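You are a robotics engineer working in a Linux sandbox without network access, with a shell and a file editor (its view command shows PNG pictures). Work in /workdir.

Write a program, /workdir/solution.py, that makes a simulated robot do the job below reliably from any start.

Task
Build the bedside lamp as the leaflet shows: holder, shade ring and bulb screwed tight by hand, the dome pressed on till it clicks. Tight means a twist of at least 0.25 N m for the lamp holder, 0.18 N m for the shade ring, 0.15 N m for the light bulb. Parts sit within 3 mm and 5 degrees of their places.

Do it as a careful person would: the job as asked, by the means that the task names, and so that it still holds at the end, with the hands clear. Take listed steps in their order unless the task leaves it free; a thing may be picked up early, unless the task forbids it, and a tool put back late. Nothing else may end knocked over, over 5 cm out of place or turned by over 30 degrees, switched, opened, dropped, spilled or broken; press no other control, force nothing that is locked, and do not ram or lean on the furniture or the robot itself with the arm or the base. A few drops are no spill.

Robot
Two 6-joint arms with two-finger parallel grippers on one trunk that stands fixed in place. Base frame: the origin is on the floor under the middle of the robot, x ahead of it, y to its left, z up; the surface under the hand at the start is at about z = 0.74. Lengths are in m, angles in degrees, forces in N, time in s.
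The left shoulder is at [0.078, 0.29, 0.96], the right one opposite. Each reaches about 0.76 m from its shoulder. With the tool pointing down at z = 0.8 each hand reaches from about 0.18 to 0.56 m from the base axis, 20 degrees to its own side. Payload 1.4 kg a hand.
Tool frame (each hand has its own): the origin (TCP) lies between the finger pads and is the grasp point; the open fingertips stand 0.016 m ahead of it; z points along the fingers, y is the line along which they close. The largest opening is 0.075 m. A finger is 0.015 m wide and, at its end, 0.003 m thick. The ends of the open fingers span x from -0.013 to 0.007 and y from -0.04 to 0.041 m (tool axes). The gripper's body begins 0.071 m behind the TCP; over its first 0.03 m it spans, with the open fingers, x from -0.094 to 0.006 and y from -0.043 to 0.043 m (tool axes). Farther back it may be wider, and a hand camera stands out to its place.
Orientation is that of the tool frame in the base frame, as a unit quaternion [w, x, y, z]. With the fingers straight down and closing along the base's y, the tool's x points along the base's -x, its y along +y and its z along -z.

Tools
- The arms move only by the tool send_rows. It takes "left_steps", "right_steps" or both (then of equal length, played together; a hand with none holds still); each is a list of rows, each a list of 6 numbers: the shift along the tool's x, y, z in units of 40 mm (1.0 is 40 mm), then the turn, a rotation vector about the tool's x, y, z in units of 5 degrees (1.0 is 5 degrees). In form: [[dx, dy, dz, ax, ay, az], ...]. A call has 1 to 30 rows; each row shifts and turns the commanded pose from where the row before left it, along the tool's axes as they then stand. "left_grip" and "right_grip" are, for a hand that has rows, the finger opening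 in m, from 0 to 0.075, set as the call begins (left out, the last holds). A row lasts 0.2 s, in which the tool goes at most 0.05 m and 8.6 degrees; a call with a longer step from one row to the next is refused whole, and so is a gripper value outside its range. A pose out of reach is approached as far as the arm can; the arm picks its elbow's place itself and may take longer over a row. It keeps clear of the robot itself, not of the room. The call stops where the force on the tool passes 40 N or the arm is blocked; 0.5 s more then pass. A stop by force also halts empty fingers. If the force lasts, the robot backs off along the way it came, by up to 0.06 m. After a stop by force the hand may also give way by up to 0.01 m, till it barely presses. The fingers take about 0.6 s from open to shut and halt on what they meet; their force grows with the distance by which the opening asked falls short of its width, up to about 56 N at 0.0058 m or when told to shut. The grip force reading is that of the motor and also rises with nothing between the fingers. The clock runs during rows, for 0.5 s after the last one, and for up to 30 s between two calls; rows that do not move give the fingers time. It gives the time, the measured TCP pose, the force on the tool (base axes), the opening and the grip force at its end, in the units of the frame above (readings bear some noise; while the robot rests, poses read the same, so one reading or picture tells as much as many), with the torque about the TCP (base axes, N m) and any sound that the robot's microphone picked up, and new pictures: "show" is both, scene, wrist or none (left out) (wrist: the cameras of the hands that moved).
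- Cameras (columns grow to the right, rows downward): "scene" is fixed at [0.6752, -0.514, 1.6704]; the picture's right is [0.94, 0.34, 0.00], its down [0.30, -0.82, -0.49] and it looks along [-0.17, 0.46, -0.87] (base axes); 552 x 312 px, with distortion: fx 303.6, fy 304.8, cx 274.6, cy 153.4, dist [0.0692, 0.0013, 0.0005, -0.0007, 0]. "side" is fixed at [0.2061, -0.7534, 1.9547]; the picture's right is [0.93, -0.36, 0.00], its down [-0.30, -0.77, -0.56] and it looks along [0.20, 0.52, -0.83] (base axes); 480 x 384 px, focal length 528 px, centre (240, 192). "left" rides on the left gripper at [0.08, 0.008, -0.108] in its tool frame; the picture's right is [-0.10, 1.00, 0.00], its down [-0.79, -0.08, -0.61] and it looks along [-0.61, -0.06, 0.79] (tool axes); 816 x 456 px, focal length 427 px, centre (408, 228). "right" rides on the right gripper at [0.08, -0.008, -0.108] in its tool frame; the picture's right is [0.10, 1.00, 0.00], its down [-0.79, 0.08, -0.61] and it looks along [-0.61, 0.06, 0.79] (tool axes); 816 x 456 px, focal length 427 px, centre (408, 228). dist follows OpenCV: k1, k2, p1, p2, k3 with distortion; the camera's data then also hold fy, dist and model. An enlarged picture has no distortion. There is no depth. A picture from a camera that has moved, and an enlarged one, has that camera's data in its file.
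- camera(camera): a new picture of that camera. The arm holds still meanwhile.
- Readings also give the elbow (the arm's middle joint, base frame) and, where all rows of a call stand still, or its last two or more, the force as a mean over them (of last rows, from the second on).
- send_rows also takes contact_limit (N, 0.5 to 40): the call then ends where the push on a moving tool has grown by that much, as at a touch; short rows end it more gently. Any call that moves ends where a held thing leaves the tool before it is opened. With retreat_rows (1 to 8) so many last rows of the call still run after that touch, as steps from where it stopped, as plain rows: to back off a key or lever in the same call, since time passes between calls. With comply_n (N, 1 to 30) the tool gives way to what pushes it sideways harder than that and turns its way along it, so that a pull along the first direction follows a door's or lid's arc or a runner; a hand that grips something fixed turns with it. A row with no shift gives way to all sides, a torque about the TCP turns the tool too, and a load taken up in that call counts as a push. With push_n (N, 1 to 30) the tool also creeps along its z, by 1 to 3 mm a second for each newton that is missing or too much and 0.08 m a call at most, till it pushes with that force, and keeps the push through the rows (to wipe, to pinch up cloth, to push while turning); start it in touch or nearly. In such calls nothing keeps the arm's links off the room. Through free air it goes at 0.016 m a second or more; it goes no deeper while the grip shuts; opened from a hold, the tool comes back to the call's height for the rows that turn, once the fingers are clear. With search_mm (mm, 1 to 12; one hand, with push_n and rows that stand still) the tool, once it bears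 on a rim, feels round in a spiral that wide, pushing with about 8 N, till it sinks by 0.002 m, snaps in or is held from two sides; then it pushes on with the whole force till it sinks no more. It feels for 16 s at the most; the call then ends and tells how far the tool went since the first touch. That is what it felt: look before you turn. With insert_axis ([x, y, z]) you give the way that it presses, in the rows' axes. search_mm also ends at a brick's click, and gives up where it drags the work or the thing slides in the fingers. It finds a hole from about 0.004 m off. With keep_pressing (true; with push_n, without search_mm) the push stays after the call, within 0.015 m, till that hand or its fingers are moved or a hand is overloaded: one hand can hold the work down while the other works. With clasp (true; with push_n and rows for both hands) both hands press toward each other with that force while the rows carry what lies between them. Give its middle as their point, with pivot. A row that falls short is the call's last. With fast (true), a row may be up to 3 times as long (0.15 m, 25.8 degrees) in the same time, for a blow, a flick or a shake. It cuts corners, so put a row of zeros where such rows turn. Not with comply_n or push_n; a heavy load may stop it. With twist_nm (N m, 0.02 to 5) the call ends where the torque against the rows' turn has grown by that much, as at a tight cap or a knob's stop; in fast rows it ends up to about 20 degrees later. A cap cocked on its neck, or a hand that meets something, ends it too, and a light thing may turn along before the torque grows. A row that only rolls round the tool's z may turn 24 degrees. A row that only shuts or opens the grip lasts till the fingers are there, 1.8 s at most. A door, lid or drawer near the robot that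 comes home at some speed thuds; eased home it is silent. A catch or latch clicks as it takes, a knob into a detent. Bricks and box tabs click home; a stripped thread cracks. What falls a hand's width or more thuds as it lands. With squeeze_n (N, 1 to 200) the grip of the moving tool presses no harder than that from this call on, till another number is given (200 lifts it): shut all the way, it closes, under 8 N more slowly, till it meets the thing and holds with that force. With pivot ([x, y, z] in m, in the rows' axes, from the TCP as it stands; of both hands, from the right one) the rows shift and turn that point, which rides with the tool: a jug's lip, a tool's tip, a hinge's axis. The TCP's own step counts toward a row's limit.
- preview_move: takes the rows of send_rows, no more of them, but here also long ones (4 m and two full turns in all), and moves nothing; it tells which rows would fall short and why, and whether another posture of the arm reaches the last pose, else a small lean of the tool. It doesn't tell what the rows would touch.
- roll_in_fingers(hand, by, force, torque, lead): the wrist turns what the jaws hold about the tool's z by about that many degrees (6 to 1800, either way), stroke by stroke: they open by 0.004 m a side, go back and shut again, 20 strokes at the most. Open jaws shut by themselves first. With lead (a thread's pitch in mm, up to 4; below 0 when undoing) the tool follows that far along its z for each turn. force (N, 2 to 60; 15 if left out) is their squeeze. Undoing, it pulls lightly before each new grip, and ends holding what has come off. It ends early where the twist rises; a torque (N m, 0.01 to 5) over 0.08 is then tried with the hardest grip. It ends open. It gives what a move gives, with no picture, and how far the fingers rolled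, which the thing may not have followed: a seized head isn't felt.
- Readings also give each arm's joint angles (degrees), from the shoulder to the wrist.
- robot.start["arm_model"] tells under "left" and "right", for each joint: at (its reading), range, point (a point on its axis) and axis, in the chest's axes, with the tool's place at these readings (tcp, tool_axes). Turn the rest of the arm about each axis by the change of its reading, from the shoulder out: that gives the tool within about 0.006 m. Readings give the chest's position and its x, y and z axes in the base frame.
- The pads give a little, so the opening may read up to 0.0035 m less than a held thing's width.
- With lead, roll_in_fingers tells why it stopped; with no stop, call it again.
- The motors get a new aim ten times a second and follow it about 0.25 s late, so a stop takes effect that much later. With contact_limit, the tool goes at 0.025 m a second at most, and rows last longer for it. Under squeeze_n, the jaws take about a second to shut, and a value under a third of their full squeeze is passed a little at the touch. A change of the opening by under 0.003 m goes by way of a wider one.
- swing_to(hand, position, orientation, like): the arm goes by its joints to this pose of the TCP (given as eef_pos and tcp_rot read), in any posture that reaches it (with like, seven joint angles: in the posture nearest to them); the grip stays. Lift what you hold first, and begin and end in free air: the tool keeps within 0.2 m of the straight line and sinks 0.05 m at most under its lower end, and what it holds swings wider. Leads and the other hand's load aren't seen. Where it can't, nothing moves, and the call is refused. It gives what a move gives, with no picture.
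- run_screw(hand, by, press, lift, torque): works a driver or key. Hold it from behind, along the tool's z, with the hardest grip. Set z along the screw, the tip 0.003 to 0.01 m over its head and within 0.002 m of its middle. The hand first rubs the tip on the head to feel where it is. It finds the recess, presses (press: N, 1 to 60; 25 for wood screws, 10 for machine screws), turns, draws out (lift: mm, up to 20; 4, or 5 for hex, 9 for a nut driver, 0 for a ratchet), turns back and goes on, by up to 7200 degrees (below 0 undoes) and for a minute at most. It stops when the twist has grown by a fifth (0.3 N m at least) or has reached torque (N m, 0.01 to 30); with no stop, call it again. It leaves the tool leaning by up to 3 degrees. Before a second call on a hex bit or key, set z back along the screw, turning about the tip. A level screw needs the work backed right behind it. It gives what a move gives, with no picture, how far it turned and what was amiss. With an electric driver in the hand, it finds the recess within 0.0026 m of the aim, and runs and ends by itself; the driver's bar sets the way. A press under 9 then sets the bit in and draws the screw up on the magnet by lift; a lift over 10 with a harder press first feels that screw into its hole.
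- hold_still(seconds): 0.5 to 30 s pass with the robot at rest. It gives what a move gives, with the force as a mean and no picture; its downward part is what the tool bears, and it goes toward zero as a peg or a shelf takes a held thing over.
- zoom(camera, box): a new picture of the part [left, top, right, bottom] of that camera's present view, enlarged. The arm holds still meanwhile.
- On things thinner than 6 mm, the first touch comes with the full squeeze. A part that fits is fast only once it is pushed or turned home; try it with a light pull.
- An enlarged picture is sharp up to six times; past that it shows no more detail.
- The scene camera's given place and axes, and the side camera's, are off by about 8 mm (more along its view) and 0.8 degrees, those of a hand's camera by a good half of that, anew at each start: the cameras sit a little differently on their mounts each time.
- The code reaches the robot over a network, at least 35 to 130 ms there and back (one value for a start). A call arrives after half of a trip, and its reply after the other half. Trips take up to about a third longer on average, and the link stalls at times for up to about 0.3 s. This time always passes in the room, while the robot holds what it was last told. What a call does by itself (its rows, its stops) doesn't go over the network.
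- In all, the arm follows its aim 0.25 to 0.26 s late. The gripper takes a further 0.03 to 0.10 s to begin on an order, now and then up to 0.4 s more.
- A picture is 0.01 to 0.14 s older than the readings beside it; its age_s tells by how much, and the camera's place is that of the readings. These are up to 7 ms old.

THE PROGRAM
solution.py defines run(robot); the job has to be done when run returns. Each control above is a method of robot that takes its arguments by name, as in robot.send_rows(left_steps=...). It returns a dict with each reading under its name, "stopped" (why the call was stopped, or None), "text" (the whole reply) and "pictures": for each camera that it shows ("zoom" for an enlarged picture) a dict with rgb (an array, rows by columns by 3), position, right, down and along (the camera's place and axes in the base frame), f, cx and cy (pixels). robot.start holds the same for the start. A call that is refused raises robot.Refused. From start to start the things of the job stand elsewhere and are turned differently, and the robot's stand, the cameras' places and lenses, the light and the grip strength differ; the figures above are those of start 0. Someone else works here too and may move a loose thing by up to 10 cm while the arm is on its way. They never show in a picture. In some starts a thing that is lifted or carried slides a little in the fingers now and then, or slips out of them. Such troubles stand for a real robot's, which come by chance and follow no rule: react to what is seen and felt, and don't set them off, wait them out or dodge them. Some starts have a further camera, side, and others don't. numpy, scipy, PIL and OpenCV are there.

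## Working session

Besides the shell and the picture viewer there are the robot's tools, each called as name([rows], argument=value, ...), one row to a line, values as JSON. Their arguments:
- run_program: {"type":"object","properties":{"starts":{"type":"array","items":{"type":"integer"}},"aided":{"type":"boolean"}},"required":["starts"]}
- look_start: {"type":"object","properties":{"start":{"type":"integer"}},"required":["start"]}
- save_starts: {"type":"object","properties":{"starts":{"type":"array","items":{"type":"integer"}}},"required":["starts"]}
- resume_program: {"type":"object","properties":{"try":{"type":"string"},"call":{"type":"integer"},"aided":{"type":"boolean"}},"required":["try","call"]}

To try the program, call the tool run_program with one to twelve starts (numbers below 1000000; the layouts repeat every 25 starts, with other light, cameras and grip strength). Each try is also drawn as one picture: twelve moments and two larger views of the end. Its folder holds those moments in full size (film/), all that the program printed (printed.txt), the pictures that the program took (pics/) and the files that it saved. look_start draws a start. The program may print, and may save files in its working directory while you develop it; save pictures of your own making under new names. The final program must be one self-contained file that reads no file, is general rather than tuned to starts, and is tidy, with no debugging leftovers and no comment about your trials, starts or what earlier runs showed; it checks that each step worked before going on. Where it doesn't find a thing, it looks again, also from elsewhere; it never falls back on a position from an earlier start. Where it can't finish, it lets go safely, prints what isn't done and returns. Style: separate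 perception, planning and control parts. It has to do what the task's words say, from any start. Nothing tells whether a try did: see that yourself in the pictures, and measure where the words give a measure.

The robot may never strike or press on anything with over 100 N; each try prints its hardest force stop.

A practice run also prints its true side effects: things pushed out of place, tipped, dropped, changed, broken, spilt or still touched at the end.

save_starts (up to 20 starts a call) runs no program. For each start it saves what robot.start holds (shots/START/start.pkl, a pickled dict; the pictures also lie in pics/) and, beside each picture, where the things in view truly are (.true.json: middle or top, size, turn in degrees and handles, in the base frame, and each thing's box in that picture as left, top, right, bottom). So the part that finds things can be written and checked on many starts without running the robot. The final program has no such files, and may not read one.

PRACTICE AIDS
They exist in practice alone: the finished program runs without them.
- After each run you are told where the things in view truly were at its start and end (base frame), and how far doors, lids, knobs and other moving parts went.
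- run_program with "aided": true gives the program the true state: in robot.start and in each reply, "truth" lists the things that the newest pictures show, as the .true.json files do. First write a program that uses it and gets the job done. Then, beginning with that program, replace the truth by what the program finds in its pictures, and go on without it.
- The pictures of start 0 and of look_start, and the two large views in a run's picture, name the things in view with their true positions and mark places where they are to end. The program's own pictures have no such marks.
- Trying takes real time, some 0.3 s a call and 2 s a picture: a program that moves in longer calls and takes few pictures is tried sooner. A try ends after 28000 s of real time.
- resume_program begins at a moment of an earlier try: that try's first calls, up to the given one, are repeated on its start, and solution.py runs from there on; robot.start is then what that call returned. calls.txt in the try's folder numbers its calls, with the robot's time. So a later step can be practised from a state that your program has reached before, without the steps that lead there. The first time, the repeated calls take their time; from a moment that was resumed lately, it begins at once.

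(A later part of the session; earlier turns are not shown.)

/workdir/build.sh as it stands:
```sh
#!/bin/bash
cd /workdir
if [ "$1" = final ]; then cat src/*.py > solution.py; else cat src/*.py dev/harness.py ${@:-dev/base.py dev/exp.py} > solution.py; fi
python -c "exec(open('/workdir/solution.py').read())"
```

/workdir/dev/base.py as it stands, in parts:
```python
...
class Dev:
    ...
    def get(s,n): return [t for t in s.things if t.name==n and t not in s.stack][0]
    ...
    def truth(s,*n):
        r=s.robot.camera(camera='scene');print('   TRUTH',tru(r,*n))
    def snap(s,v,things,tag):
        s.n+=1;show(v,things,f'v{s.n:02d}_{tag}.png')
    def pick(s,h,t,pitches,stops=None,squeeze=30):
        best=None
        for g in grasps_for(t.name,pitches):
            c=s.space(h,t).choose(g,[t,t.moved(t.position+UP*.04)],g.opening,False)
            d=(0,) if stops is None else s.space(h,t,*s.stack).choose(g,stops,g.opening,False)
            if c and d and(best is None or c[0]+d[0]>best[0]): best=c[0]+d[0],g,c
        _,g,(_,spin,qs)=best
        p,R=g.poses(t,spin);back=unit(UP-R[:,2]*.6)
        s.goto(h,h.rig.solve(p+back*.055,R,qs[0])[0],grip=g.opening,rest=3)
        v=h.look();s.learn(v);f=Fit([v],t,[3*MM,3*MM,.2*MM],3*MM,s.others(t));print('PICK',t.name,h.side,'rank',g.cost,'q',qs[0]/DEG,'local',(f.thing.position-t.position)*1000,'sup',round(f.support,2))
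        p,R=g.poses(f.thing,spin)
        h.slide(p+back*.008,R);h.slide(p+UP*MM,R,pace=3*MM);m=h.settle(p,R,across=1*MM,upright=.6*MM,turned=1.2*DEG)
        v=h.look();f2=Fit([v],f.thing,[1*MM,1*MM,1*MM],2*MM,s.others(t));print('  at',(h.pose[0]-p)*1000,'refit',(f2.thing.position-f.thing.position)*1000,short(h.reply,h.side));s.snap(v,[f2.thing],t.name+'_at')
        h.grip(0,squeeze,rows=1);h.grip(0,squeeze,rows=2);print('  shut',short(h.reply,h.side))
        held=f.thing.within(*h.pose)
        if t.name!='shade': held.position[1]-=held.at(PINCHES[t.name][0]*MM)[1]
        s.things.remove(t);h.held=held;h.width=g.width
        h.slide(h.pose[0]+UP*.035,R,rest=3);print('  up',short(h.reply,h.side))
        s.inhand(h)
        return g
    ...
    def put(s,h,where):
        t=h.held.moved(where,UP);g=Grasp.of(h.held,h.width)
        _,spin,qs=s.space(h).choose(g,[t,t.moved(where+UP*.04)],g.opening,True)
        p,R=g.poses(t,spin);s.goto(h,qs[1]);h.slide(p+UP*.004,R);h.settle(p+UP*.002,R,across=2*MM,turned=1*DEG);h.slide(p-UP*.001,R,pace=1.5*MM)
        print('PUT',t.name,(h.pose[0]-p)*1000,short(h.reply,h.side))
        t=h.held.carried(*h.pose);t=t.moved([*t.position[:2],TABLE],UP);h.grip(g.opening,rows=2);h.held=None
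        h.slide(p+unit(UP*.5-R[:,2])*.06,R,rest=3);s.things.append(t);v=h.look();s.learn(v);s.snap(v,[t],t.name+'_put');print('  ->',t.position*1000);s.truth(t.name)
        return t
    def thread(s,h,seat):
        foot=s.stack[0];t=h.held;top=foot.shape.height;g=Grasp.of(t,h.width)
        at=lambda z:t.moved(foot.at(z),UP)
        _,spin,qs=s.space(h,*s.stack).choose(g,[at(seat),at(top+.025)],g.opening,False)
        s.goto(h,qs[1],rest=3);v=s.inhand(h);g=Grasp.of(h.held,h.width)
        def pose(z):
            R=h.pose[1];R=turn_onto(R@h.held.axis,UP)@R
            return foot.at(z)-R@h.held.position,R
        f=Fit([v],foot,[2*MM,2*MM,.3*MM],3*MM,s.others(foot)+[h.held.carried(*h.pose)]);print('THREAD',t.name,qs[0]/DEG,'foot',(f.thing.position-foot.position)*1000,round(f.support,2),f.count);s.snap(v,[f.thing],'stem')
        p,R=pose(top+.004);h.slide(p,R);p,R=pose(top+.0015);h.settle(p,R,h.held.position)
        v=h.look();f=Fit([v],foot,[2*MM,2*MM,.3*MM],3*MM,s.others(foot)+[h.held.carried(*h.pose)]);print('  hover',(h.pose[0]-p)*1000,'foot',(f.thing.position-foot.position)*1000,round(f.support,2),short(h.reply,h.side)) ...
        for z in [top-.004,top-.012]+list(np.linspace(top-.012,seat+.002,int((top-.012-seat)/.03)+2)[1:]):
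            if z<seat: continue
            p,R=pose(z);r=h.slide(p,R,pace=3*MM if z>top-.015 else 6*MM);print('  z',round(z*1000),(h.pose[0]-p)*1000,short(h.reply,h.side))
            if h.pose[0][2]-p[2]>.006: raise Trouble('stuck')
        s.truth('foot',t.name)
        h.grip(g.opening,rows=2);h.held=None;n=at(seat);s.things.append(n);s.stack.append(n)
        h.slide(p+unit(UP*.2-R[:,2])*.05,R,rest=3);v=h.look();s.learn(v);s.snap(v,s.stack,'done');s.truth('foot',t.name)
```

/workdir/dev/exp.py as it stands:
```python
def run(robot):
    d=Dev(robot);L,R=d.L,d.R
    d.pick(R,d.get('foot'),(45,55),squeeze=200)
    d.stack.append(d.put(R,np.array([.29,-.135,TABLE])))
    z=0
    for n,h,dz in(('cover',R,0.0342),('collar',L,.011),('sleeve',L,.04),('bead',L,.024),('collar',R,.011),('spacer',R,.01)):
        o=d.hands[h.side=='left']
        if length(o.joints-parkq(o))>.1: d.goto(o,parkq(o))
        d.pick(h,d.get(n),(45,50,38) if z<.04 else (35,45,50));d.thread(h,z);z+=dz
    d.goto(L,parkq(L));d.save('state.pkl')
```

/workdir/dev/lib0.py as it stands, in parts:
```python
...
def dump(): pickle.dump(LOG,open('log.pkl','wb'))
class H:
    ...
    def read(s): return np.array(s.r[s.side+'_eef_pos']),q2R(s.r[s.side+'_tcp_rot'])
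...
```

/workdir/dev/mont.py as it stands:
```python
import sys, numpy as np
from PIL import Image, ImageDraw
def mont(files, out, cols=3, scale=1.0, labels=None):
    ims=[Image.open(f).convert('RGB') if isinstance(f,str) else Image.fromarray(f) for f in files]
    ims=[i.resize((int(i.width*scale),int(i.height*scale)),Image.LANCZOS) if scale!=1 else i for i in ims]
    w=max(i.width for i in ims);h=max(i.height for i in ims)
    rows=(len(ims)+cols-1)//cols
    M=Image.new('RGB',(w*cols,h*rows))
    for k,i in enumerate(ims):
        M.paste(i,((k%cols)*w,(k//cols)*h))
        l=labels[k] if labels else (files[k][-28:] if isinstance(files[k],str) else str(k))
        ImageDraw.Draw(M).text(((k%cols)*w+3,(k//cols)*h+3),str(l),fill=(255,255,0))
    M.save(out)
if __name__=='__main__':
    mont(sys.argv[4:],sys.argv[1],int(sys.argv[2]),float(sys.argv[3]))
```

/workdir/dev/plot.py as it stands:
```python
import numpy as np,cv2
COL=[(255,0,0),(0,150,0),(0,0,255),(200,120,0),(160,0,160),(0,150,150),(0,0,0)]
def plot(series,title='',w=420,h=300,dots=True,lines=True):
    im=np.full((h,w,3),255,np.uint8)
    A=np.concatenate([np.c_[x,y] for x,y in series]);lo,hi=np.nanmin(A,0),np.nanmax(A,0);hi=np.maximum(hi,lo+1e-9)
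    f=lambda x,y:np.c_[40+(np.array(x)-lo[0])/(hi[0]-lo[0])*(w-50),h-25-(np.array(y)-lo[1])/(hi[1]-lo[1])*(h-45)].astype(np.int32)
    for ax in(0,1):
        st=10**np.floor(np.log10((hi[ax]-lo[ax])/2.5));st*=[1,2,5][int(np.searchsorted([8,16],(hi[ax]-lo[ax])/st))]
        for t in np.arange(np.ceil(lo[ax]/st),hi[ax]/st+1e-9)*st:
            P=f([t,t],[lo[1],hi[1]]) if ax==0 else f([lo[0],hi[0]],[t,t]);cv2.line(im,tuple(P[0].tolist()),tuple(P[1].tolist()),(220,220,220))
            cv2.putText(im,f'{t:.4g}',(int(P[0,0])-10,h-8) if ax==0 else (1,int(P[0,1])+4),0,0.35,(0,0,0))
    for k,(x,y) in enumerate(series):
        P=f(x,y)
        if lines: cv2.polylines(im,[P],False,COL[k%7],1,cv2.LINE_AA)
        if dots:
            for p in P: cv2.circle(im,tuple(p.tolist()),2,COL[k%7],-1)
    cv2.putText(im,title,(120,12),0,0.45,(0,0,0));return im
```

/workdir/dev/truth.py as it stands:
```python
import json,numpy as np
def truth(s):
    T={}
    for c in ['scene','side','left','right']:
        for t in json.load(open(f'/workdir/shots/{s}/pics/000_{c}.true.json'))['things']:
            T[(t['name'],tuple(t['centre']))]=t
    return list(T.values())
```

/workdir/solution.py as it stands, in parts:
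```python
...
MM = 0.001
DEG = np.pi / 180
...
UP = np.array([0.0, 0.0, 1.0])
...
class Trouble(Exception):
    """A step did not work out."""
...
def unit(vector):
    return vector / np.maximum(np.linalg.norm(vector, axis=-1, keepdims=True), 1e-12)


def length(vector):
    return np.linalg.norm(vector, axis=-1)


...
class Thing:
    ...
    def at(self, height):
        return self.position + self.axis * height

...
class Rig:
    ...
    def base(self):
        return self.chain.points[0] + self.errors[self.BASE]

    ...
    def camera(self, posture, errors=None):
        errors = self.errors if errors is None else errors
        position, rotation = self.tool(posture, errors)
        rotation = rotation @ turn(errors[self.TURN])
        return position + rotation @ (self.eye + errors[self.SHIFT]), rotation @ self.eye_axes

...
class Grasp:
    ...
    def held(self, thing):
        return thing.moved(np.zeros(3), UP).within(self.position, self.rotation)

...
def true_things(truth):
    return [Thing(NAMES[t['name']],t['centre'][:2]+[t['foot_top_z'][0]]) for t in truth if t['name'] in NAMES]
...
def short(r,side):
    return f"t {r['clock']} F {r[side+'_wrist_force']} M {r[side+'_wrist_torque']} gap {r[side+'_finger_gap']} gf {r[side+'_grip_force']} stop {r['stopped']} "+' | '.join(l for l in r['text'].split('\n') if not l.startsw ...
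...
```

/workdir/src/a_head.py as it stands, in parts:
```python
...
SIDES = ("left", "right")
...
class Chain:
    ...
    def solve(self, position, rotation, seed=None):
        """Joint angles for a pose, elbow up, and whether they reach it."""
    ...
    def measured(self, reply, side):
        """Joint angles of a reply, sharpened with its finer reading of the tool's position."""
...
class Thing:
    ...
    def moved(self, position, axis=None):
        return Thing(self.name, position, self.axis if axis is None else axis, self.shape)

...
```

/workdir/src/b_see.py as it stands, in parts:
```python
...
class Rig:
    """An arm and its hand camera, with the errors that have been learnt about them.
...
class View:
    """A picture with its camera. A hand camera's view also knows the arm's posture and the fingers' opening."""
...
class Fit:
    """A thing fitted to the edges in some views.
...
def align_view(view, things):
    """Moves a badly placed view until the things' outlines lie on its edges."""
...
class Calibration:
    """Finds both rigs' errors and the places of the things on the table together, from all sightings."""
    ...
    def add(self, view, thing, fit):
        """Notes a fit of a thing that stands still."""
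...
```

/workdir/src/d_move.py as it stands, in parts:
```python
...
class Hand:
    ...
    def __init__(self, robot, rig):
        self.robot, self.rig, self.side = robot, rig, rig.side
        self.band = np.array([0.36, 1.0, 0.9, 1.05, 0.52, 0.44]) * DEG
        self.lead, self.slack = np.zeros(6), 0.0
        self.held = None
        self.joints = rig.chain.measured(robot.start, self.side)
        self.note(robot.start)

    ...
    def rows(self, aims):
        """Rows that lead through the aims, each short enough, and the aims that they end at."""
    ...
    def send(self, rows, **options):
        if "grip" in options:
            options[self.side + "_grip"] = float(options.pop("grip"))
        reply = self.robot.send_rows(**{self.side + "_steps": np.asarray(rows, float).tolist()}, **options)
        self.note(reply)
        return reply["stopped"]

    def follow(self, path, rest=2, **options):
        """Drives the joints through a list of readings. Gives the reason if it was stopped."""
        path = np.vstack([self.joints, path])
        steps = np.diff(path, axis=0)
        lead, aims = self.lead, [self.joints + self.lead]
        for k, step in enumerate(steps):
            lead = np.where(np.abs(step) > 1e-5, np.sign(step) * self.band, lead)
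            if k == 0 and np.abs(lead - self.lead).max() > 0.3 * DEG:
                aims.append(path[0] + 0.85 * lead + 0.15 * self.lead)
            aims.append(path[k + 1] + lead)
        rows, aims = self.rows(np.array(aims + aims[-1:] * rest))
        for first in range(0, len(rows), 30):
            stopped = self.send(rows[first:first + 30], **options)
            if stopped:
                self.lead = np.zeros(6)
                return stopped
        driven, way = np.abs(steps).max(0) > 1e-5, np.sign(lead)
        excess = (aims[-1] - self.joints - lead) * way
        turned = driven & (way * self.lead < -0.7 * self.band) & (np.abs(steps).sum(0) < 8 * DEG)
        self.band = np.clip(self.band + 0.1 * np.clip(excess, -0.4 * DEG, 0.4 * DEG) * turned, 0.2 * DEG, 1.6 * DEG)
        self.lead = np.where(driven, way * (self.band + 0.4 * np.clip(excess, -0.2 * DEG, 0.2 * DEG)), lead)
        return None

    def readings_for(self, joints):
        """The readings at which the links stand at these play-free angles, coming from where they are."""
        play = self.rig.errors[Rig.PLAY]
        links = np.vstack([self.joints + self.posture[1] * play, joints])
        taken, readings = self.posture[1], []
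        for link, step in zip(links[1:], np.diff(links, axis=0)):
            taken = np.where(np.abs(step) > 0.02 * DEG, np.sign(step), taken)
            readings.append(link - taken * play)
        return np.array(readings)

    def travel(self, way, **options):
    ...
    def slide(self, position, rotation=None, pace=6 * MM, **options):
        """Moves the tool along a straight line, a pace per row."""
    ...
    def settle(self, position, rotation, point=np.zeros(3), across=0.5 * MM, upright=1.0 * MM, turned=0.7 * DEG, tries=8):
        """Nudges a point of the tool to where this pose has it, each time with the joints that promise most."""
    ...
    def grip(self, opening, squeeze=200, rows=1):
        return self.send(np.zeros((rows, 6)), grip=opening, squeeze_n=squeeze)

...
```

run_program(starts=[6], aided=true)

```text
start 6: the program crashed; ended at 176 s after 93 calls; force stops 0; side effects: lamp cover is still touched; picture: runs/017_start6/film.png
truly, at the start (base frame, m): lamp foot middle [0.6, 0.012, 0.811], turned 93.0 degrees; foot cover middle [0.431, 0.029, 0.757], turned -53.0 degrees; brass collar middle [0.492, 0.228, 0.745], turned 92.0 degrees; wooden sleeve middle [0.589, 0.229, 0.76], turned 71.0 degrees; green bead middle [0.336, 0.22, 0.752], turned 99.0 degrees; brass collar middle [0.3, -0.036, 0.745], turned 133.0 degrees; dark spacer middle [0.589, -0.096, 0.745], turned 168.0 degrees; lamp shade middle [0.57, -0.234, 0.76], turned -94.0 degrees; lamp holder middle [0.388, -0.124, 0.762], turned -45.0 degrees; shade ring middle [0.384, -0.225, 0.748], turned 42.0 degrees; light bulb middle [0.296, -0.285, 0.778], turned -91.0 degrees; opal dome middle [0.476, -0.441, 0.778], turned -56.0 degrees; bulb stand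 middle [0.283, -0.324, 0.751], turned -115.0 degrees
truly, at the end (base frame, m): lamp foot middle [0.288, -0.128, 0.811], turned 140.0 degrees; foot cover middle [0.304, -0.121, 0.879], turned -44.0 degrees; brass collar middle [0.492, 0.228, 0.745], turned 92.0 degrees; wooden sleeve middle [0.589, 0.229, 0.76], turned 71.0 degrees; green bead middle [0.336, 0.22, 0.752], turned 99.0 degrees; brass collar middle [0.3, -0.036, 0.745], turned 133.0 degrees; dark spacer middle [0.589, -0.096, 0.745], turned 168.0 degrees; lamp shade middle [0.57, -0.234, 0.76], turned -94.0 degrees; lamp holder middle [0.388, -0.124, 0.762], turned -45.0 degrees; shade ring middle [0.384, -0.225, 0.748], turned 42.0 degrees; light bulb middle [0.296, -0.285, 0.778], turned -91.0 degrees; opal dome middle [0.476, -0.441, 0.778], turned -56.0 degrees; bulb stand middle [0.283, -0.324, 0.751], turned -115.0 degrees
.1 -3. ] [22.7 -0.4 -6.6  0.4 -1.9 -0.8]
PICK foot right rank 0 q [30.8 49.  73.1  6.6 86.3 -0.8] local [-1.1 -3.2 -0.1] sup 0.81
  at [-0.5 -0.2  0.6] refit [-0.   0.5 -0. ] t 99.0 F [-4.6, -2.6, -0.3] M [0.05, 0.01, 0.03] gap 0.0314 gf 0.1 stop None 
  shut t 101.1 F [-4.3, -1.7, 0.9] M [0.22, 0.07, 0.09] gap 0.0094 gf 51.2 stop None 
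  up t 103.6 F [1.4, 1.4, -7.7] M [0.37, -0.17, -0.18] gap 0.0094 gf 51.2 stop None 
  inhand [-1.4 -0.1  0.3] [-0.1 -0.5  0.1] sup 0.45 83 room [587.    6.1 744.1] [1.4 0.6]
PUT foot [-1.1  1.1  2.4] t 124.8 F [-12.4, -8.1, 13.2] M [-0.26, 0.35, -0.03] gap 0.0094 gf 51.2 stop None 
  -> [ 287.9 -133.7  740. ]
   TRUTH foot [ 288. -128.  740.] tilt 0 yaw 140.0
PICK cover right rank 0 q [ 42.9  33.5 119.5 -24.2  86.4  -0.6] local [ 0.6  0.  -0. ] sup 0.29
  at [-0.2 -2.   0.1] refit [ 0.   0.9 -0.2] t 148.3 F [-1.7, -2.9, 0.9] M [-0.07, 0.04, 0.02] gap 0.0481 gf 0.0 stop None 
  shut t 151.2 F [-2.4, -2.7, 0.4] M [0.02, -0.01, 0.02] gap 0.0246 gf 28.6 stop None 
  up t 153.8 F [-1.9, 0.3, -2.6] M [0.04, -0.05, -0.05] gap 0.0246 gf 29.0 stop None 
  inhand [ 1.7  0.2 -3.2] [-0.3 -0.7  0.3] sup 0.81 303 room [414.8  17.1 763. ] [1.8 1.1]
  inhand [ 0.  -0.  -0.1] [ 0. -0. -0.] sup 0.76 305 room [ 288.3 -133.8  906.4] [-0.8 -0.6]
THREAD cover [ 29.6   2.7 165.9 -34.9  68.7 -21.3] foot [0. 0. 0.] 0.0 0
  hover [-0.4 -0.2  1.7] foot [0. 0. 0.] 0.0 t 169.5 F [2.5, 1.3, -1.5] M [0.02, -0.05, -0.04] gap 0.0246 gf 28.4 stop None 
   TRUTH foot [ 288. -128.  740.] tilt 0 yaw 140.0; cover [ 292. -130.  881.] tilt 1 yaw -42.0
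  z 138 [3.6 1.8 2.3] t 171.5 F [0.6, -0.4, 1.0] M [-0.08, 0.04, -0.03] gap 0.0246 gf 29.0 stop None 
  z 130 [ 0.1 -0.   1.2] t 173.4 F [2.3, 0.5, 0.0] M [-0.01, 0.07, 0.0] gap 0.0246 gf 28.6 stop None 
  z 104 [12.2 11.4 17.8] t 175.6 F [-0.3, -1.0, 6.0] M [-0.1, 0.14, 0.0] gap 0.0246 gf 28.8 stop None 
Traceback (most recent call last):
  File "solution.py", line 1092, in run
    d.pick(h,d.get(n),(45,50,38) if z<.04 else (35,45,50));d.thread(h,z);z+=dz
                                                           ~~~~~~~~^^^^^
  File "solution.py", line 1080, in thread
    if h.pose[0][2]-p[2]>.006: raise Trouble('stuck')
                               ^^^^^^^^^^^^^^^^^^^^^^
<run_path>.Trouble: stuck
```

```bash
cd /workdir/runs/017_start6; head -3 printed.txt; ls v*; python ../../dev/mont.py ../../view/a.png 3 0.65 v0[1-9]*.png
```

```text
left [-0.   0.1 -0.1 -0.3 -1.  -0.2] [ 0.5  3.8 -0.7 -3.1 -0.1 -7.1]
right [-0.1  0.2  0.   6.2 -0.1 -3. ] [22.7 -0.4 -6.6  0.4 -1.9 -0.8]
PICK foot right rank 0 q [30.8 49.  73.1  6.6 86.3 -0.8] local [-1.1 -3.2 -0.1] sup 0.81
v01_foot_at.png
v02_foot_held.png
v03_foot_put.png
v04_cover_at.png
v05_cover_held.png
v06_cover_held.png
v07_stem.png
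v08_hover.png
```

View /workdir/view/a.png

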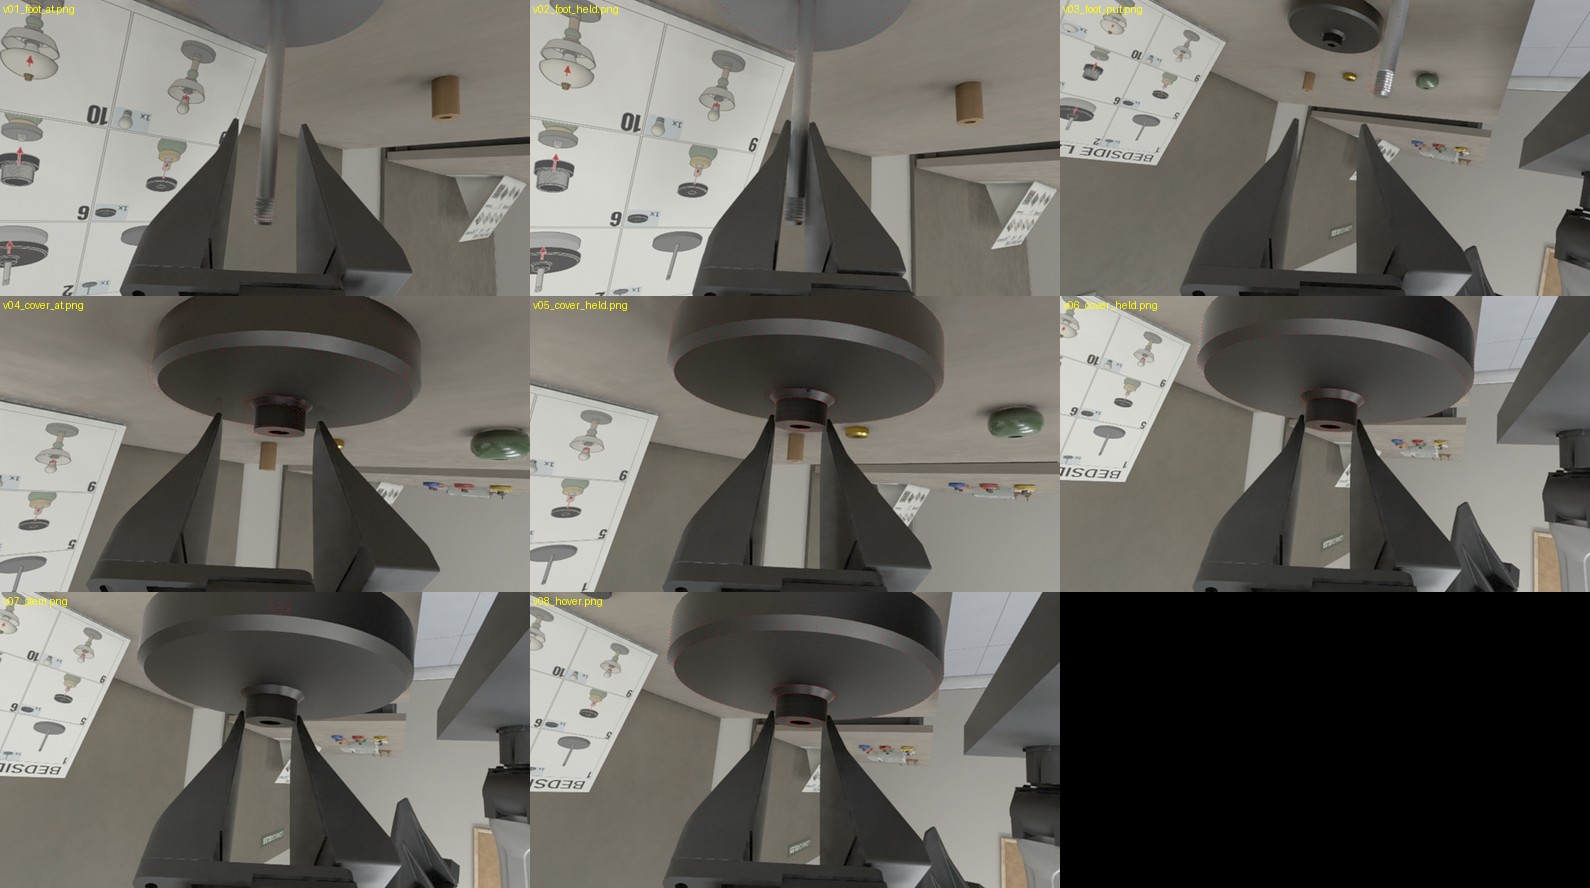

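```bash
cd /workdir; python - <<'E'
p='/workdir/src/d_move.py';s=open(p).read()
s=s.replace("self.lead, self.slack = np.zeros(6), 0.0","self.lead, self.strain, self.slack = np.zeros(6), np.zeros(6), 0.0")
s=s.replace("                self.lead = np.zeros(6)\n","                self.lead, self.strain = np.zeros(6), np.zeros(6)\n")
s=s.replace("""0.2 * DEG)), lead)
        return None
""","""0.2 * DEG)), lead)
        self.strain = self.strain + aims[-1] - self.joints - self.lead
        return None

    def mark(self):
        \"\"\"Notes that the arm is free of load and contact now.\"\"\"
        self.strain = np.zeros(6)

    def relax(self):
        \"\"\"Takes back the strain that load or contact has built up since the mark.\"\"\"
        self.send(self.rows(np.linspace(self.joints + self.lead, self.joints - self.strain, 5))[0])
        self.lead, self.strain = np.zeros(6), np.zeros(6)
""")
open(p,'w').write(s)
p='/workdir/dev/base.py';s=open(p).read()
s=s.replace("h.grip(0,squeeze,rows=1);","h.mark();h.grip(0,squeeze,rows=1);")
s=s.replace("h.slide(h.pose[0]+UP*.035,R,rest=3);print('  up',short(h.reply,h.side))","""up=h.pose[0]+UP*.035
        for k in range(3):
            h.slide(up,R,rest=3);print('  up',(h.pose[0]-up)*1000,'strain',h.strain/DEG,short(h.reply,h.side))
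            if length(h.pose[0]-up)<.005: break""")
s=s.replace("h.slide(p+UP*.004,R);h.settle(p+UP*.002,R,across=2*MM,turned=1*DEG);h.slide(p-UP*.001,R,pace=1.5*MM)","h.slide(p+UP*.015,R);h.slide(p+UP*.006,R);print('  low',(h.pose[0]-p)*1000,h.strain/DEG);h.slide(p,R,pace=1.5*MM);print('  dn',(h.pose[0]-p)*1000,short(h.reply,h.side));h.relax()")
a=s.index("        p,R=pose(top+.004)");b=s.index("        s.truth('foot',t.name)\n        h.grip")
s=s[:a]+'''        entry=top-(.018 if t.name=='cover' else 0)
        p,R=pose(entry+.006);h.slide(p,R);p,R=pose(entry+.003);h.settle(p,R,h.held.position)
        off=s.offset(t.name,'foot',entry+.003)+h.pose[0]-p;print('  hover',(h.pose[0]-p)*1000,'true off',off*1000,short(h.reply,h.side))
        p,R=pose(entry+.0015);h.settle(p-off,R,h.held.position)
        for z in [entry-.004,entry-.012]+list(np.linspace(entry-.012,seat+.002,int(max(0,entry-.012-seat)/.03)+2)[1:]):
            if z<seat: continue
            p,R=pose(z);p=p-off;r=h.slide(p,R,pace=3*MM if z>entry-.015 else 6*MM);print('  z',round(z*1000),(h.pose[0]-p)*1000,short(h.reply,h.side))
            if h.pose[0][2]-p[2]>.008: raise Trouble('stuck')
'''+s[b:]
s=s.replace("    def snap(s,v","""    def offset(s,a,b,z):
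        T=true_things(s.robot.camera(camera='scene')['truth']);B=[t for t in T if t.name==b][0];A=min([t for t in T if t.name==a],key=lambda t:length(t.position-B.at(z)))
        return A.position-B.at(z)
    def snap(s,v""")
s=s.replace("""h.slide(p+unit(UP*.5-R[:,2])*.06,R,rest=3);s.things.append(t)""","""h.slide(p+unit(UP*.5-R[:,2])*.06,R,rest=3);s.things.append(t)""")
open(p,'w').write(s)
E
./build.sh; wc -l src/*.py solution.py
```

```text
   324 src/a_head.py
   317 src/b_see.py
   184 src/c_plan.py
   147 src/d_move.py
  1111 solution.py
  2083 total
```

run_program(starts=[6], aided=true)

```text
start 6: the program crashed; ended at 175 s after 85 calls; force stops 0; side effects: lamp cover is still touched; picture: runs/018_start6/film.png
truly, at the start (base frame, m): lamp foot middle [0.6, 0.012, 0.811], turned 93.0 degrees; foot cover middle [0.431, 0.029, 0.757], turned -53.0 degrees; brass collar middle [0.492, 0.228, 0.745], turned 92.0 degrees; wooden sleeve middle [0.589, 0.229, 0.76], turned 71.0 degrees; green bead middle [0.336, 0.22, 0.752], turned 99.0 degrees; brass collar middle [0.3, -0.036, 0.745], turned 133.0 degrees; dark spacer middle [0.589, -0.096, 0.745], turned 168.0 degrees; lamp shade middle [0.57, -0.234, 0.76], turned -94.0 degrees; lamp holder middle [0.388, -0.124, 0.762], turned -45.0 degrees; shade ring middle [0.384, -0.225, 0.748], turned 42.0 degrees; light bulb middle [0.296, -0.285, 0.778], turned -91.0 degrees; opal dome middle [0.476, -0.441, 0.778], turned -56.0 degrees; bulb stand middle [0.283, -0.324, 0.751], turned -115.0 degrees
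truly, at the end (base frame, m): lamp foot middle [0.284, -0.139, 0.811], turned 128.0 degrees; foot cover middle [0.29, -0.132, 0.883], turned -44.0 degrees; brass collar middle [0.492, 0.228, 0.745], turned 92.0 degrees; wooden sleeve middle [0.589, 0.229, 0.76], turned 71.0 degrees; green bead middle [0.336, 0.22, 0.752], turned 99.0 degrees; brass collar middle [0.3, -0.036, 0.745], turned 133.0 degrees; dark spacer middle [0.589, -0.096, 0.745], turned 168.0 degrees; lamp shade middle [0.57, -0.234, 0.76], turned -94.0 degrees; lamp holder middle [0.388, -0.124, 0.762], turned -45.0 degrees; shade ring middle [0.384, -0.225, 0.748], turned 42.0 degrees; light bulb middle [0.296, -0.285, 0.778], turned -91.0 degrees; opal dome middle [0.476, -0.441, 0.778], turned -56.0 degrees; bulb stand middle [0.283, -0.324, 0.751], turned -115.0 degrees
train [ 0.1 -2.2 -0.1 -3.  -0.1  0. ] t 106.5 F [3.4, 1.2, -8.0] M [0.1, 0.07, 0.0] gap 0.0092 gf 51.4 stop None stops so far: 1
  inhand [-0.4 -0.7  0.5] [-0.1 -1.3  0.1] sup 0.32 81 room [576.5  -0.1 743.8] [3.2 1.9]
  low [-1.6 -0.8  3.8] [ 0.1 -4.7 -5.  -3.3 -2.9  0.1]
  dn [-1.7  0.4  2.1] t 121.0 F [-2.3, -4.5, 1.3] M [-0.18, 0.17, 0.01] gap 0.0092 gf 50.4 stop None stops so far: 1
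PUT foot [-4.   0.6 -0.6] t 122.4 F [-10.0, -10.3, 19.3] M [-0.09, 0.03, -0.11] gap 0.0092 gf 51.1 stop None stops so far: 1
  -> [ 285.3 -131.8  740. ]
   TRUTH foot [ 284. -139.  740.] tilt 0 yaw 128.0
PICK cover right rank 0 q [ 42.9  34.6 119.4 -24.9  86.5  -0.9] local [-0.1  0.  -0. ] sup 0.29
  at [ 0.2 -0.8  0.5] refit [-0.2 -0.4  0.1] t 140.5 F [-2.3, -2.4, 0.9] M [0.04, 0.01, -0.02] gap 0.0481 gf 0.1 stop None stops so far: 1
  shut t 143.4 F [-2.9, -2.7, 1.6] M [0.15, 0.03, 0.08] gap 0.0252 gf 29.6 stop None stops so far: 1
  up [-3.8 -4.4 -9.4] strain [ 0.  -0.7 -0.2 -0.4 -0.1  0. ] t 145.9 F [0.1, -0.2, -3.9] M [0.03, -0.1, 0.0] gap 0.0252 gf 30.1 stop None stops so far: 1
  up [-1.  -2.6 -1.8] strain [-0.2 -0.7 -0.3 -0.6 -0.3 -0.1] t 147.7 F [-0.1, 0.3, -3.6] M [-0.04, 0.01, -0.01] gap 0.0252 gf 30.1 stop None stops so far: 1
  inhand [0.1 0.2 0.6] [-0.3  0.5  0.3] sup 0.43 301 room [424.1  26.8 772.7] [ 0.7 -0.2]
  inhand [ 0.2 -0.3 -0.2] [-0.   0.1  0. ] sup 0.38 302 room [ 284.4 -132.8  904.6] [-0.5 -0.5]
THREAD cover [ 29.1   3.1 167.9 -37.3  68.3 -22. ] foot [0. 0. 0.] 0.0 0
  hover [ 0.9  0.2 -0.2] true off [6.9 8.2 0.3] t 161.3 F [0.4, 0.3, 1.1] M [-0.07, 0.04, 0.07] gap 0.0252 gf 29.7 stop None stops so far: 1
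  z 120 [2.4 2.9 5.1] t 172.3 F [-2.4, -3.5, 0.8] M [0.01, 0.01, 0.03] gap 0.0252 gf 29.6 stop None stops so far: 1
  z 112 [ 6.1  6.7 11.9] t 174.6 F [-3.5, -1.2, 7.9] M [-0.12, 0.22, -0.04] gap 0.0252 gf 29.9 stop None stops so far: 1
Traceback (most recent call last):
  File "solution.py", line 1110, in run
    d.pick(h,d.get(n),(45,50,38) if z<.04 else (35,45,50));d.thread(h,z);z+=dz
                                                           ~~~~~~~~^^^^^
  File "solution.py", line 1098, in thread
    if h.pose[0][2]-p[2]>.008: raise Trouble('stuck')
                               ^^^^^^^^^^^^^^^^^^^^^^
<run_path>.Trouble: stuck
```

```bash
cd /workdir/runs/018_start6; head -9 printed.txt; grep -n -i "stop" calls.txt | head -5; sed -n 18,36p calls.txt | cut -c1-150; python ../../dev/mont.py ../../view/a.png 2 0.9 v01*.png v03*.png v05*.png v06*.png
```

```text
left [-0.   0.1 -0.1 -0.3 -1.  -0.5] [ 1.2  4.2 -1.1 -3.1 -0.1 -7.2]
right [-0.2 -0.6 -0.1  6.7 -0.3 -3. ] [22.5 -0.2 -6.  -0.8 -1.9  4.6]
PICK foot right rank 0 q [30.7 49.8 73.3  6.  86.4 -0.9] local [-0.2 -0.5 -0. ] sup 0.69
  at [-0.4 -0.7  0.3] refit [ 0.1 -0.1  0.2] t 96.0 F [-1.9, -1.6, 1.6] M [0.05, -0.03, -0.02] gap 0.0316 gf 0.1 stop None 
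  shut t 98.1 F [-3.9, -3.6, 0.5] M [0.37, 0.15, 0.03] gap 0.0093 gf 51.5 stop None 
  up [ -5.7  -4.4 -31.1] strain [ 0.  -2.3 -1.2  0.6 -0.3 -0.5] t 100.7 F [1.9, 0.2, -7.5] M [0.38, -0.08, -0.15] gap 0.0092 gf 51.1 stop None 
  up [-13.4  -8.6 -32.9] strain [0. 0. 0. 0. 0. 0.] t 103.7 F [1.4, 0.3, -5.5] M [0.39, -0.03, -0.04] gap 0.0092 gf 50.5 stop stopped in row 10 (right hand): the arm was blocked; the commanded pose is now the measured one stops so far: 1 | stopped in row 10 (right hand): the arm was blocked; the commanded pose is now the measured one
  up [-13.3  -8.3 -30.9] strain [ 0.1 -2.2 -0.1 -3.  -0.1  0. ] t 106.5 F [3.4, 1.2, -8.0] M [0.1, 0.07, 0.0] gap 0.0092 gf 51.4 stop None stops so far: 1
  inhand [-0.4 -0.7  0.5] [-0.1 -1.3  0.1] sup 0.32 81 room [576.5  -0.1 743.8] [3.2 1.9]
18 52.0 s send_rows
19 52.0 s camera
20 56.0 s send_rows
21 56.0 s camera
22 60.0 s send_rows
23 60.1 s camera
24 63.3 s send_rows
25 63.3 s camera
26 66.2 s send_rows
27 66.3 s camera
28 71.1 s send_rows
29 85.5 s send_rows
30 87.5 s send_rows
31 87.5 s camera
32 90.9 s send_rows
33 92.7 s send_rows
34 93.8 s send_rows
35 95.0 s send_rows
36 96.0 s send_rows
```

View /workdir/view/a.png

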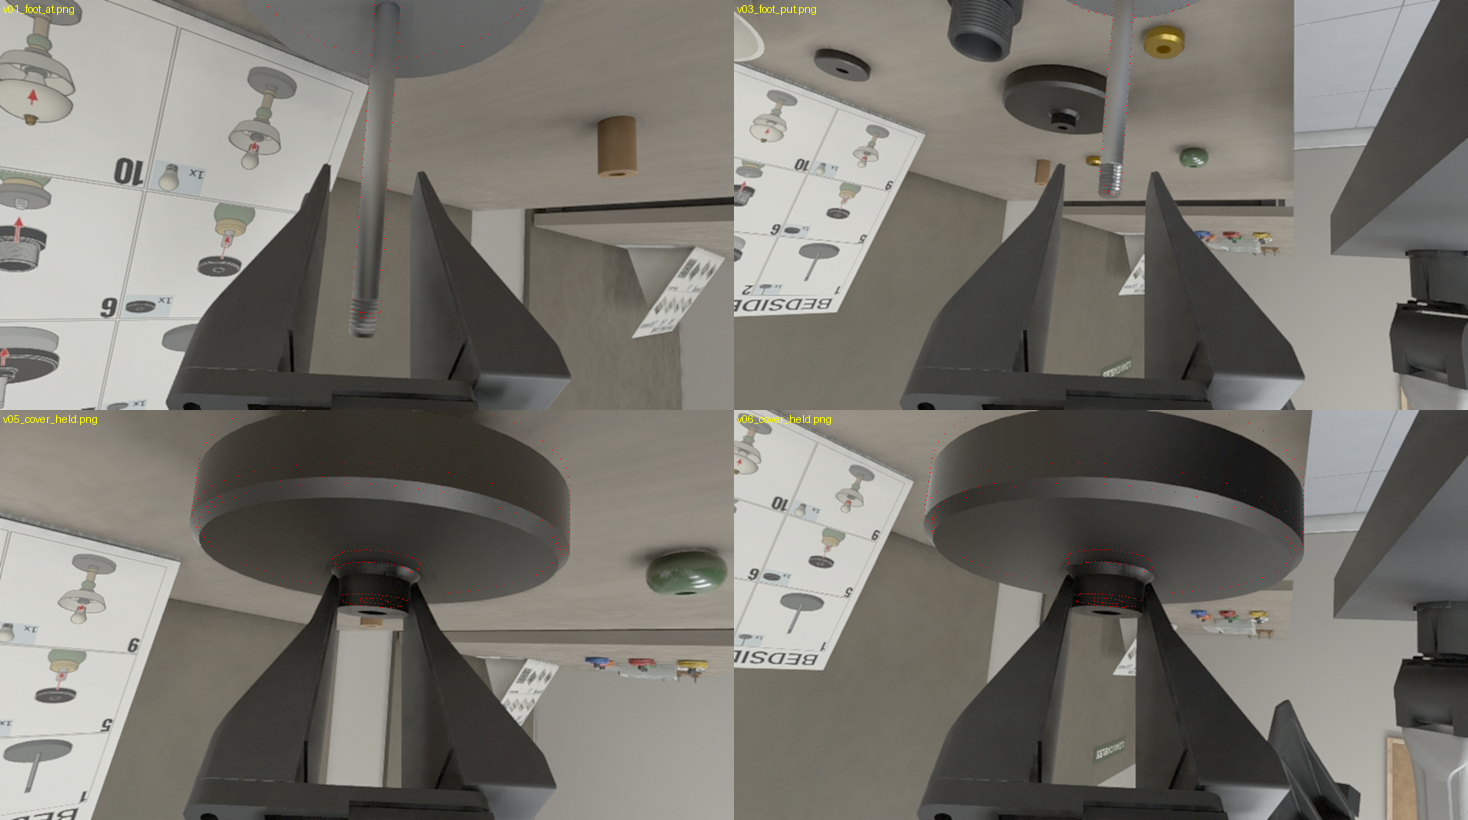

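```bash
cd /workdir; cat > dev/load.py <<'E'
import glob
for f in sorted(glob.glob('/workdir/src/*.py'))+['/workdir/dev/harness.py']: exec(compile(open(f).read(),f,'exec'))
from mont import mont
from plot import plot
from truth import truth
E
cat > dev/an6.py <<'E'
exec(open('/workdir/dev/load.py').read())
from lib0 import q2R
OUT=[]
for st in(6,12):
    L=pickle.load(open(f'/workdir/runs/009_start{st}/log.pkl','rb'))
    start=[r for t,r in L if isinstance(r,dict) and 'arm_model' in r][0]
    T=true_things(truth(st));things=[t.moved(t.position) for t in T]
    rigs={s:Rig(start,s) for s in SIDES};cal=Calibration(list(rigs.values()));V={s:[] for s in SIDES}
    for t,r in L:
        if t=='cmd':
            side=r[0];rig=rigs[side]
            if side in last.get('pictures',{}):
                q=rig.chain.measured(last,side);qc=rig.chain.solve(r[1],r[2],q)[0]
                V[side].append((last['pictures'][side],np.array([q,np.clip((qc-q)/DEG/[.25,1,.9,1.05,.52,.44],-1,1)]),last[side+'_finger_gap']))
        elif isinstance(r,dict) and 'clock' in r: last=r
    for side in SIDES:
        rig=rigs[side];print(st,side,len(V[side]),end=' ')
        for k,(pic,po,gap) in enumerate(V[side]):
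            v=View(pic,rig,po,gap)
            if k<3: align_view(v,things)
            for t in things:
                f=Fit([v],t,10*MM,5*MM,[x for x in things if x is not t])
                if f.count>25 and f.support>0.55: cal.add(v,t,f)
            cal.solve(3)
            if k in(5,10,20): print(rig.errors[15:18]*1000,end=' ')
        print()
    for side in SIDES:
        rig=rigs[side];print(side,rig.errors[:6]/DEG,rig.errors[12:18]*1000,np.round(rig.errors[18:]/DEG,2).tolist(),np.round(rig.errors[6:12]/DEG,2).tolist())
        R={}
        for t,po,seen,W in cal.sightings[side]:
            p,A=rig.camera(po);e=seen-(t.middle-p)@A;ray=unit(seen);R.setdefault(t.name,[]).append((100*e@ray/length(seen),length(e-ray*(e@ray))*1000,(A@(e-ray*(e@ray)))[2]*1000))
        print('   ',' '.join(f'{n}:{np.median(x,0)[0]:.1f}%±{1.5*np.median(np.abs(np.array(x)[:,0]-np.median(x,0)[0])):.1f},{np.median(x,0)[1]:.1f},z{np.median(x,0)[2]:.1f}' for n,x in R.items()))
        OUT.append((st,side,rig.errors.copy(),rig.eye,rig.eye_axes,np.median([p['rgb'] for p,_,_ in V[side]],0).astype(np.uint8),V[side][0][2]))
    print(np.array([(a.position-b.position)[:2]*1000 for a,b in zip(things,T)]).T)
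pickle.dump(OUT,open('/workdir/dev/mounts.pkl','wb'))
E
time python dev/an6.py
```

```text
6 left 40 [-2.4  0.5 -7.1] [-2.7  0.3 -7. ] [-2.7  0.3 -7.3] 
6 right 40 [-0.8 -3.7 -0.2] [-1.5 -3.6 -1.9] [ 0.4 -2.3  0.1] 
left [-0.   0.9 -0.2 -0.7 -0.9 -0.4] [-5.2  3.3  2.5 -1.4 -0.3 -7.3] [-0.22, -0.27, 0.01] [-0.17, -0.06, -0.03, -0.07, -0.11, -0.07]
    foot:-0.6%±0.5,0.7,z0.1 cover:0.1%±0.2,0.7,z-0.2 collar:1.5%±0.8,0.7,z0.1 sleeve:1.8%±0.2,0.8,z-0.2 spacer:1.1%±1.3,1.3,z-0.4 shade:-0.4%±0.4,0.9,z-0.2 holder:1.2%±0.3,0.6,z0.2 ring:-0.3%±0.2,0.6,z-0.1 bulb:-1.5%±0.3,0.7,z0.4 dome:0.3%±0.4,1.2,z0.4 stand:-0.5%±0.3,1.0,z0.1 bead:2.2%±0.6,2.5,z1.0
right [-0.1  0.9 -0.1  6.1  0.1 -2.7] [21.6  0.9 -2.3  0.3 -2.6 -1. ] [-0.1, -0.35, -0.01] [-0.2, -0.07, -0.0, -0.03, -0.13, -0.05]
    foot:-0.8%±0.4,0.9,z0.1 spacer:2.9%±1.7,1.1,z-0.5 shade:-0.5%±0.3,0.8,z-0.1 cover:-0.1%±0.4,0.8,z-0.3 collar:1.0%±1.0,0.7,z0.2 holder:0.6%±0.2,0.7,z0.2 sleeve:1.2%±1.0,0.6,z0.2 bead:1.0%±0.4,1.0,z0.4 dome:0.8%±0.1,1.1,z-0.2 ring:-0.8%±0.3,0.6,z-0.1
[[-3.6 -5.3 -5.2 -4.5 -5.1 -6.1 -4.7 -4.5 -4.9 -5.6 -5.6 -4.1 -6.2]
 [-0.2 -0.4  0.5  0.6  3.3 -0.4 -1.2 -2.3 -1.5 -2.3 -3.7 -4.7 -4.3]]
12 left 40 [ 3.8 -6.5 -4.8] [ 3.4 -8.3 -3. ] [ 3.4 -9.  -3.1] 
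12 right 40 [ 4.9 -4.6 -7.3] [ 4.  -4.7 -9.2] [ 5.5 -3.9 -6.3] 
left [-0.1  1.5  0.2  5.3 -0.8  1.8] [20.8  4.8 -3.5  4.  -9.3 -7. ] [-0.11, -0.16, 0.05] [-0.2, -0.11, -0.03, -0.08, -0.09, -0.06]
    cover:0.1%±0.2,0.9,z-0.1 sleeve:2.2%±0.3,1.0,z-0.3 bead:0.4%±1.3,1.5,z-0.8 collar:2.7%±0.5,0.9,z0.0 spacer:2.3%±1.1,1.1,z-0.1 foot:-0.8%±0.4,1.3,z0.5 shade:-0.5%±0.6,2.0,z-0.5 holder:1.6%±0.3,0.9,z0.4 ring:0.3%±0.3,1.0,z0.3 stand:0.4%±0.3,0.6,z-0.1 bulb:-0.1%±0.6,1.4,z0.6 dome:0.1%±0.2,1.3,z0.2
right [ 0.   0.2 -0.3  2.7  0.5 -0.7] [ 2.3 -0.1 -4.5  5.8 -3.7 -6. ] [-0.34, 0.13, 0.02] [-0.2, -0.07, -0.03, -0.06, -0.11, -0.08]
    bead:1.5%±1.0,0.6,z-0.2 spacer:2.5%±0.3,0.8,z0.2 shade:-0.1%±0.2,0.6,z0.1 foot:-1.2%±0.3,0.7,z0.4 cover:-0.3%±0.2,0.4,z-0.2 sleeve:1.4%±0.2,0.6,z-0.2 collar:1.0%±0.3,0.5,z0.1 dome:0.4%±0.2,1.1,z0.2 holder:0.6%±0.2,0.5,z0.1 ring:0.4%±0.2,0.6,z-0.1 bulb:-0.7%±0.3,0.5,z-0.0 stand:0.1%±0.1,0.4,z0.1
[[-5.8 -7.2 -6.9 -6.5 -6.5 -5.8 -6.2 -7.7 -7.6 -8.  -8.2 -8.4 -7.8]
 [-1.9 -0.4  1.2 -0.5 -1.4  0.4 -0.2 -3.3 -2.  -2.6 -2.6 -3.2 -2.3]]
real	1m45.983s
user	2m0.104s
sys	0m9.611s
```

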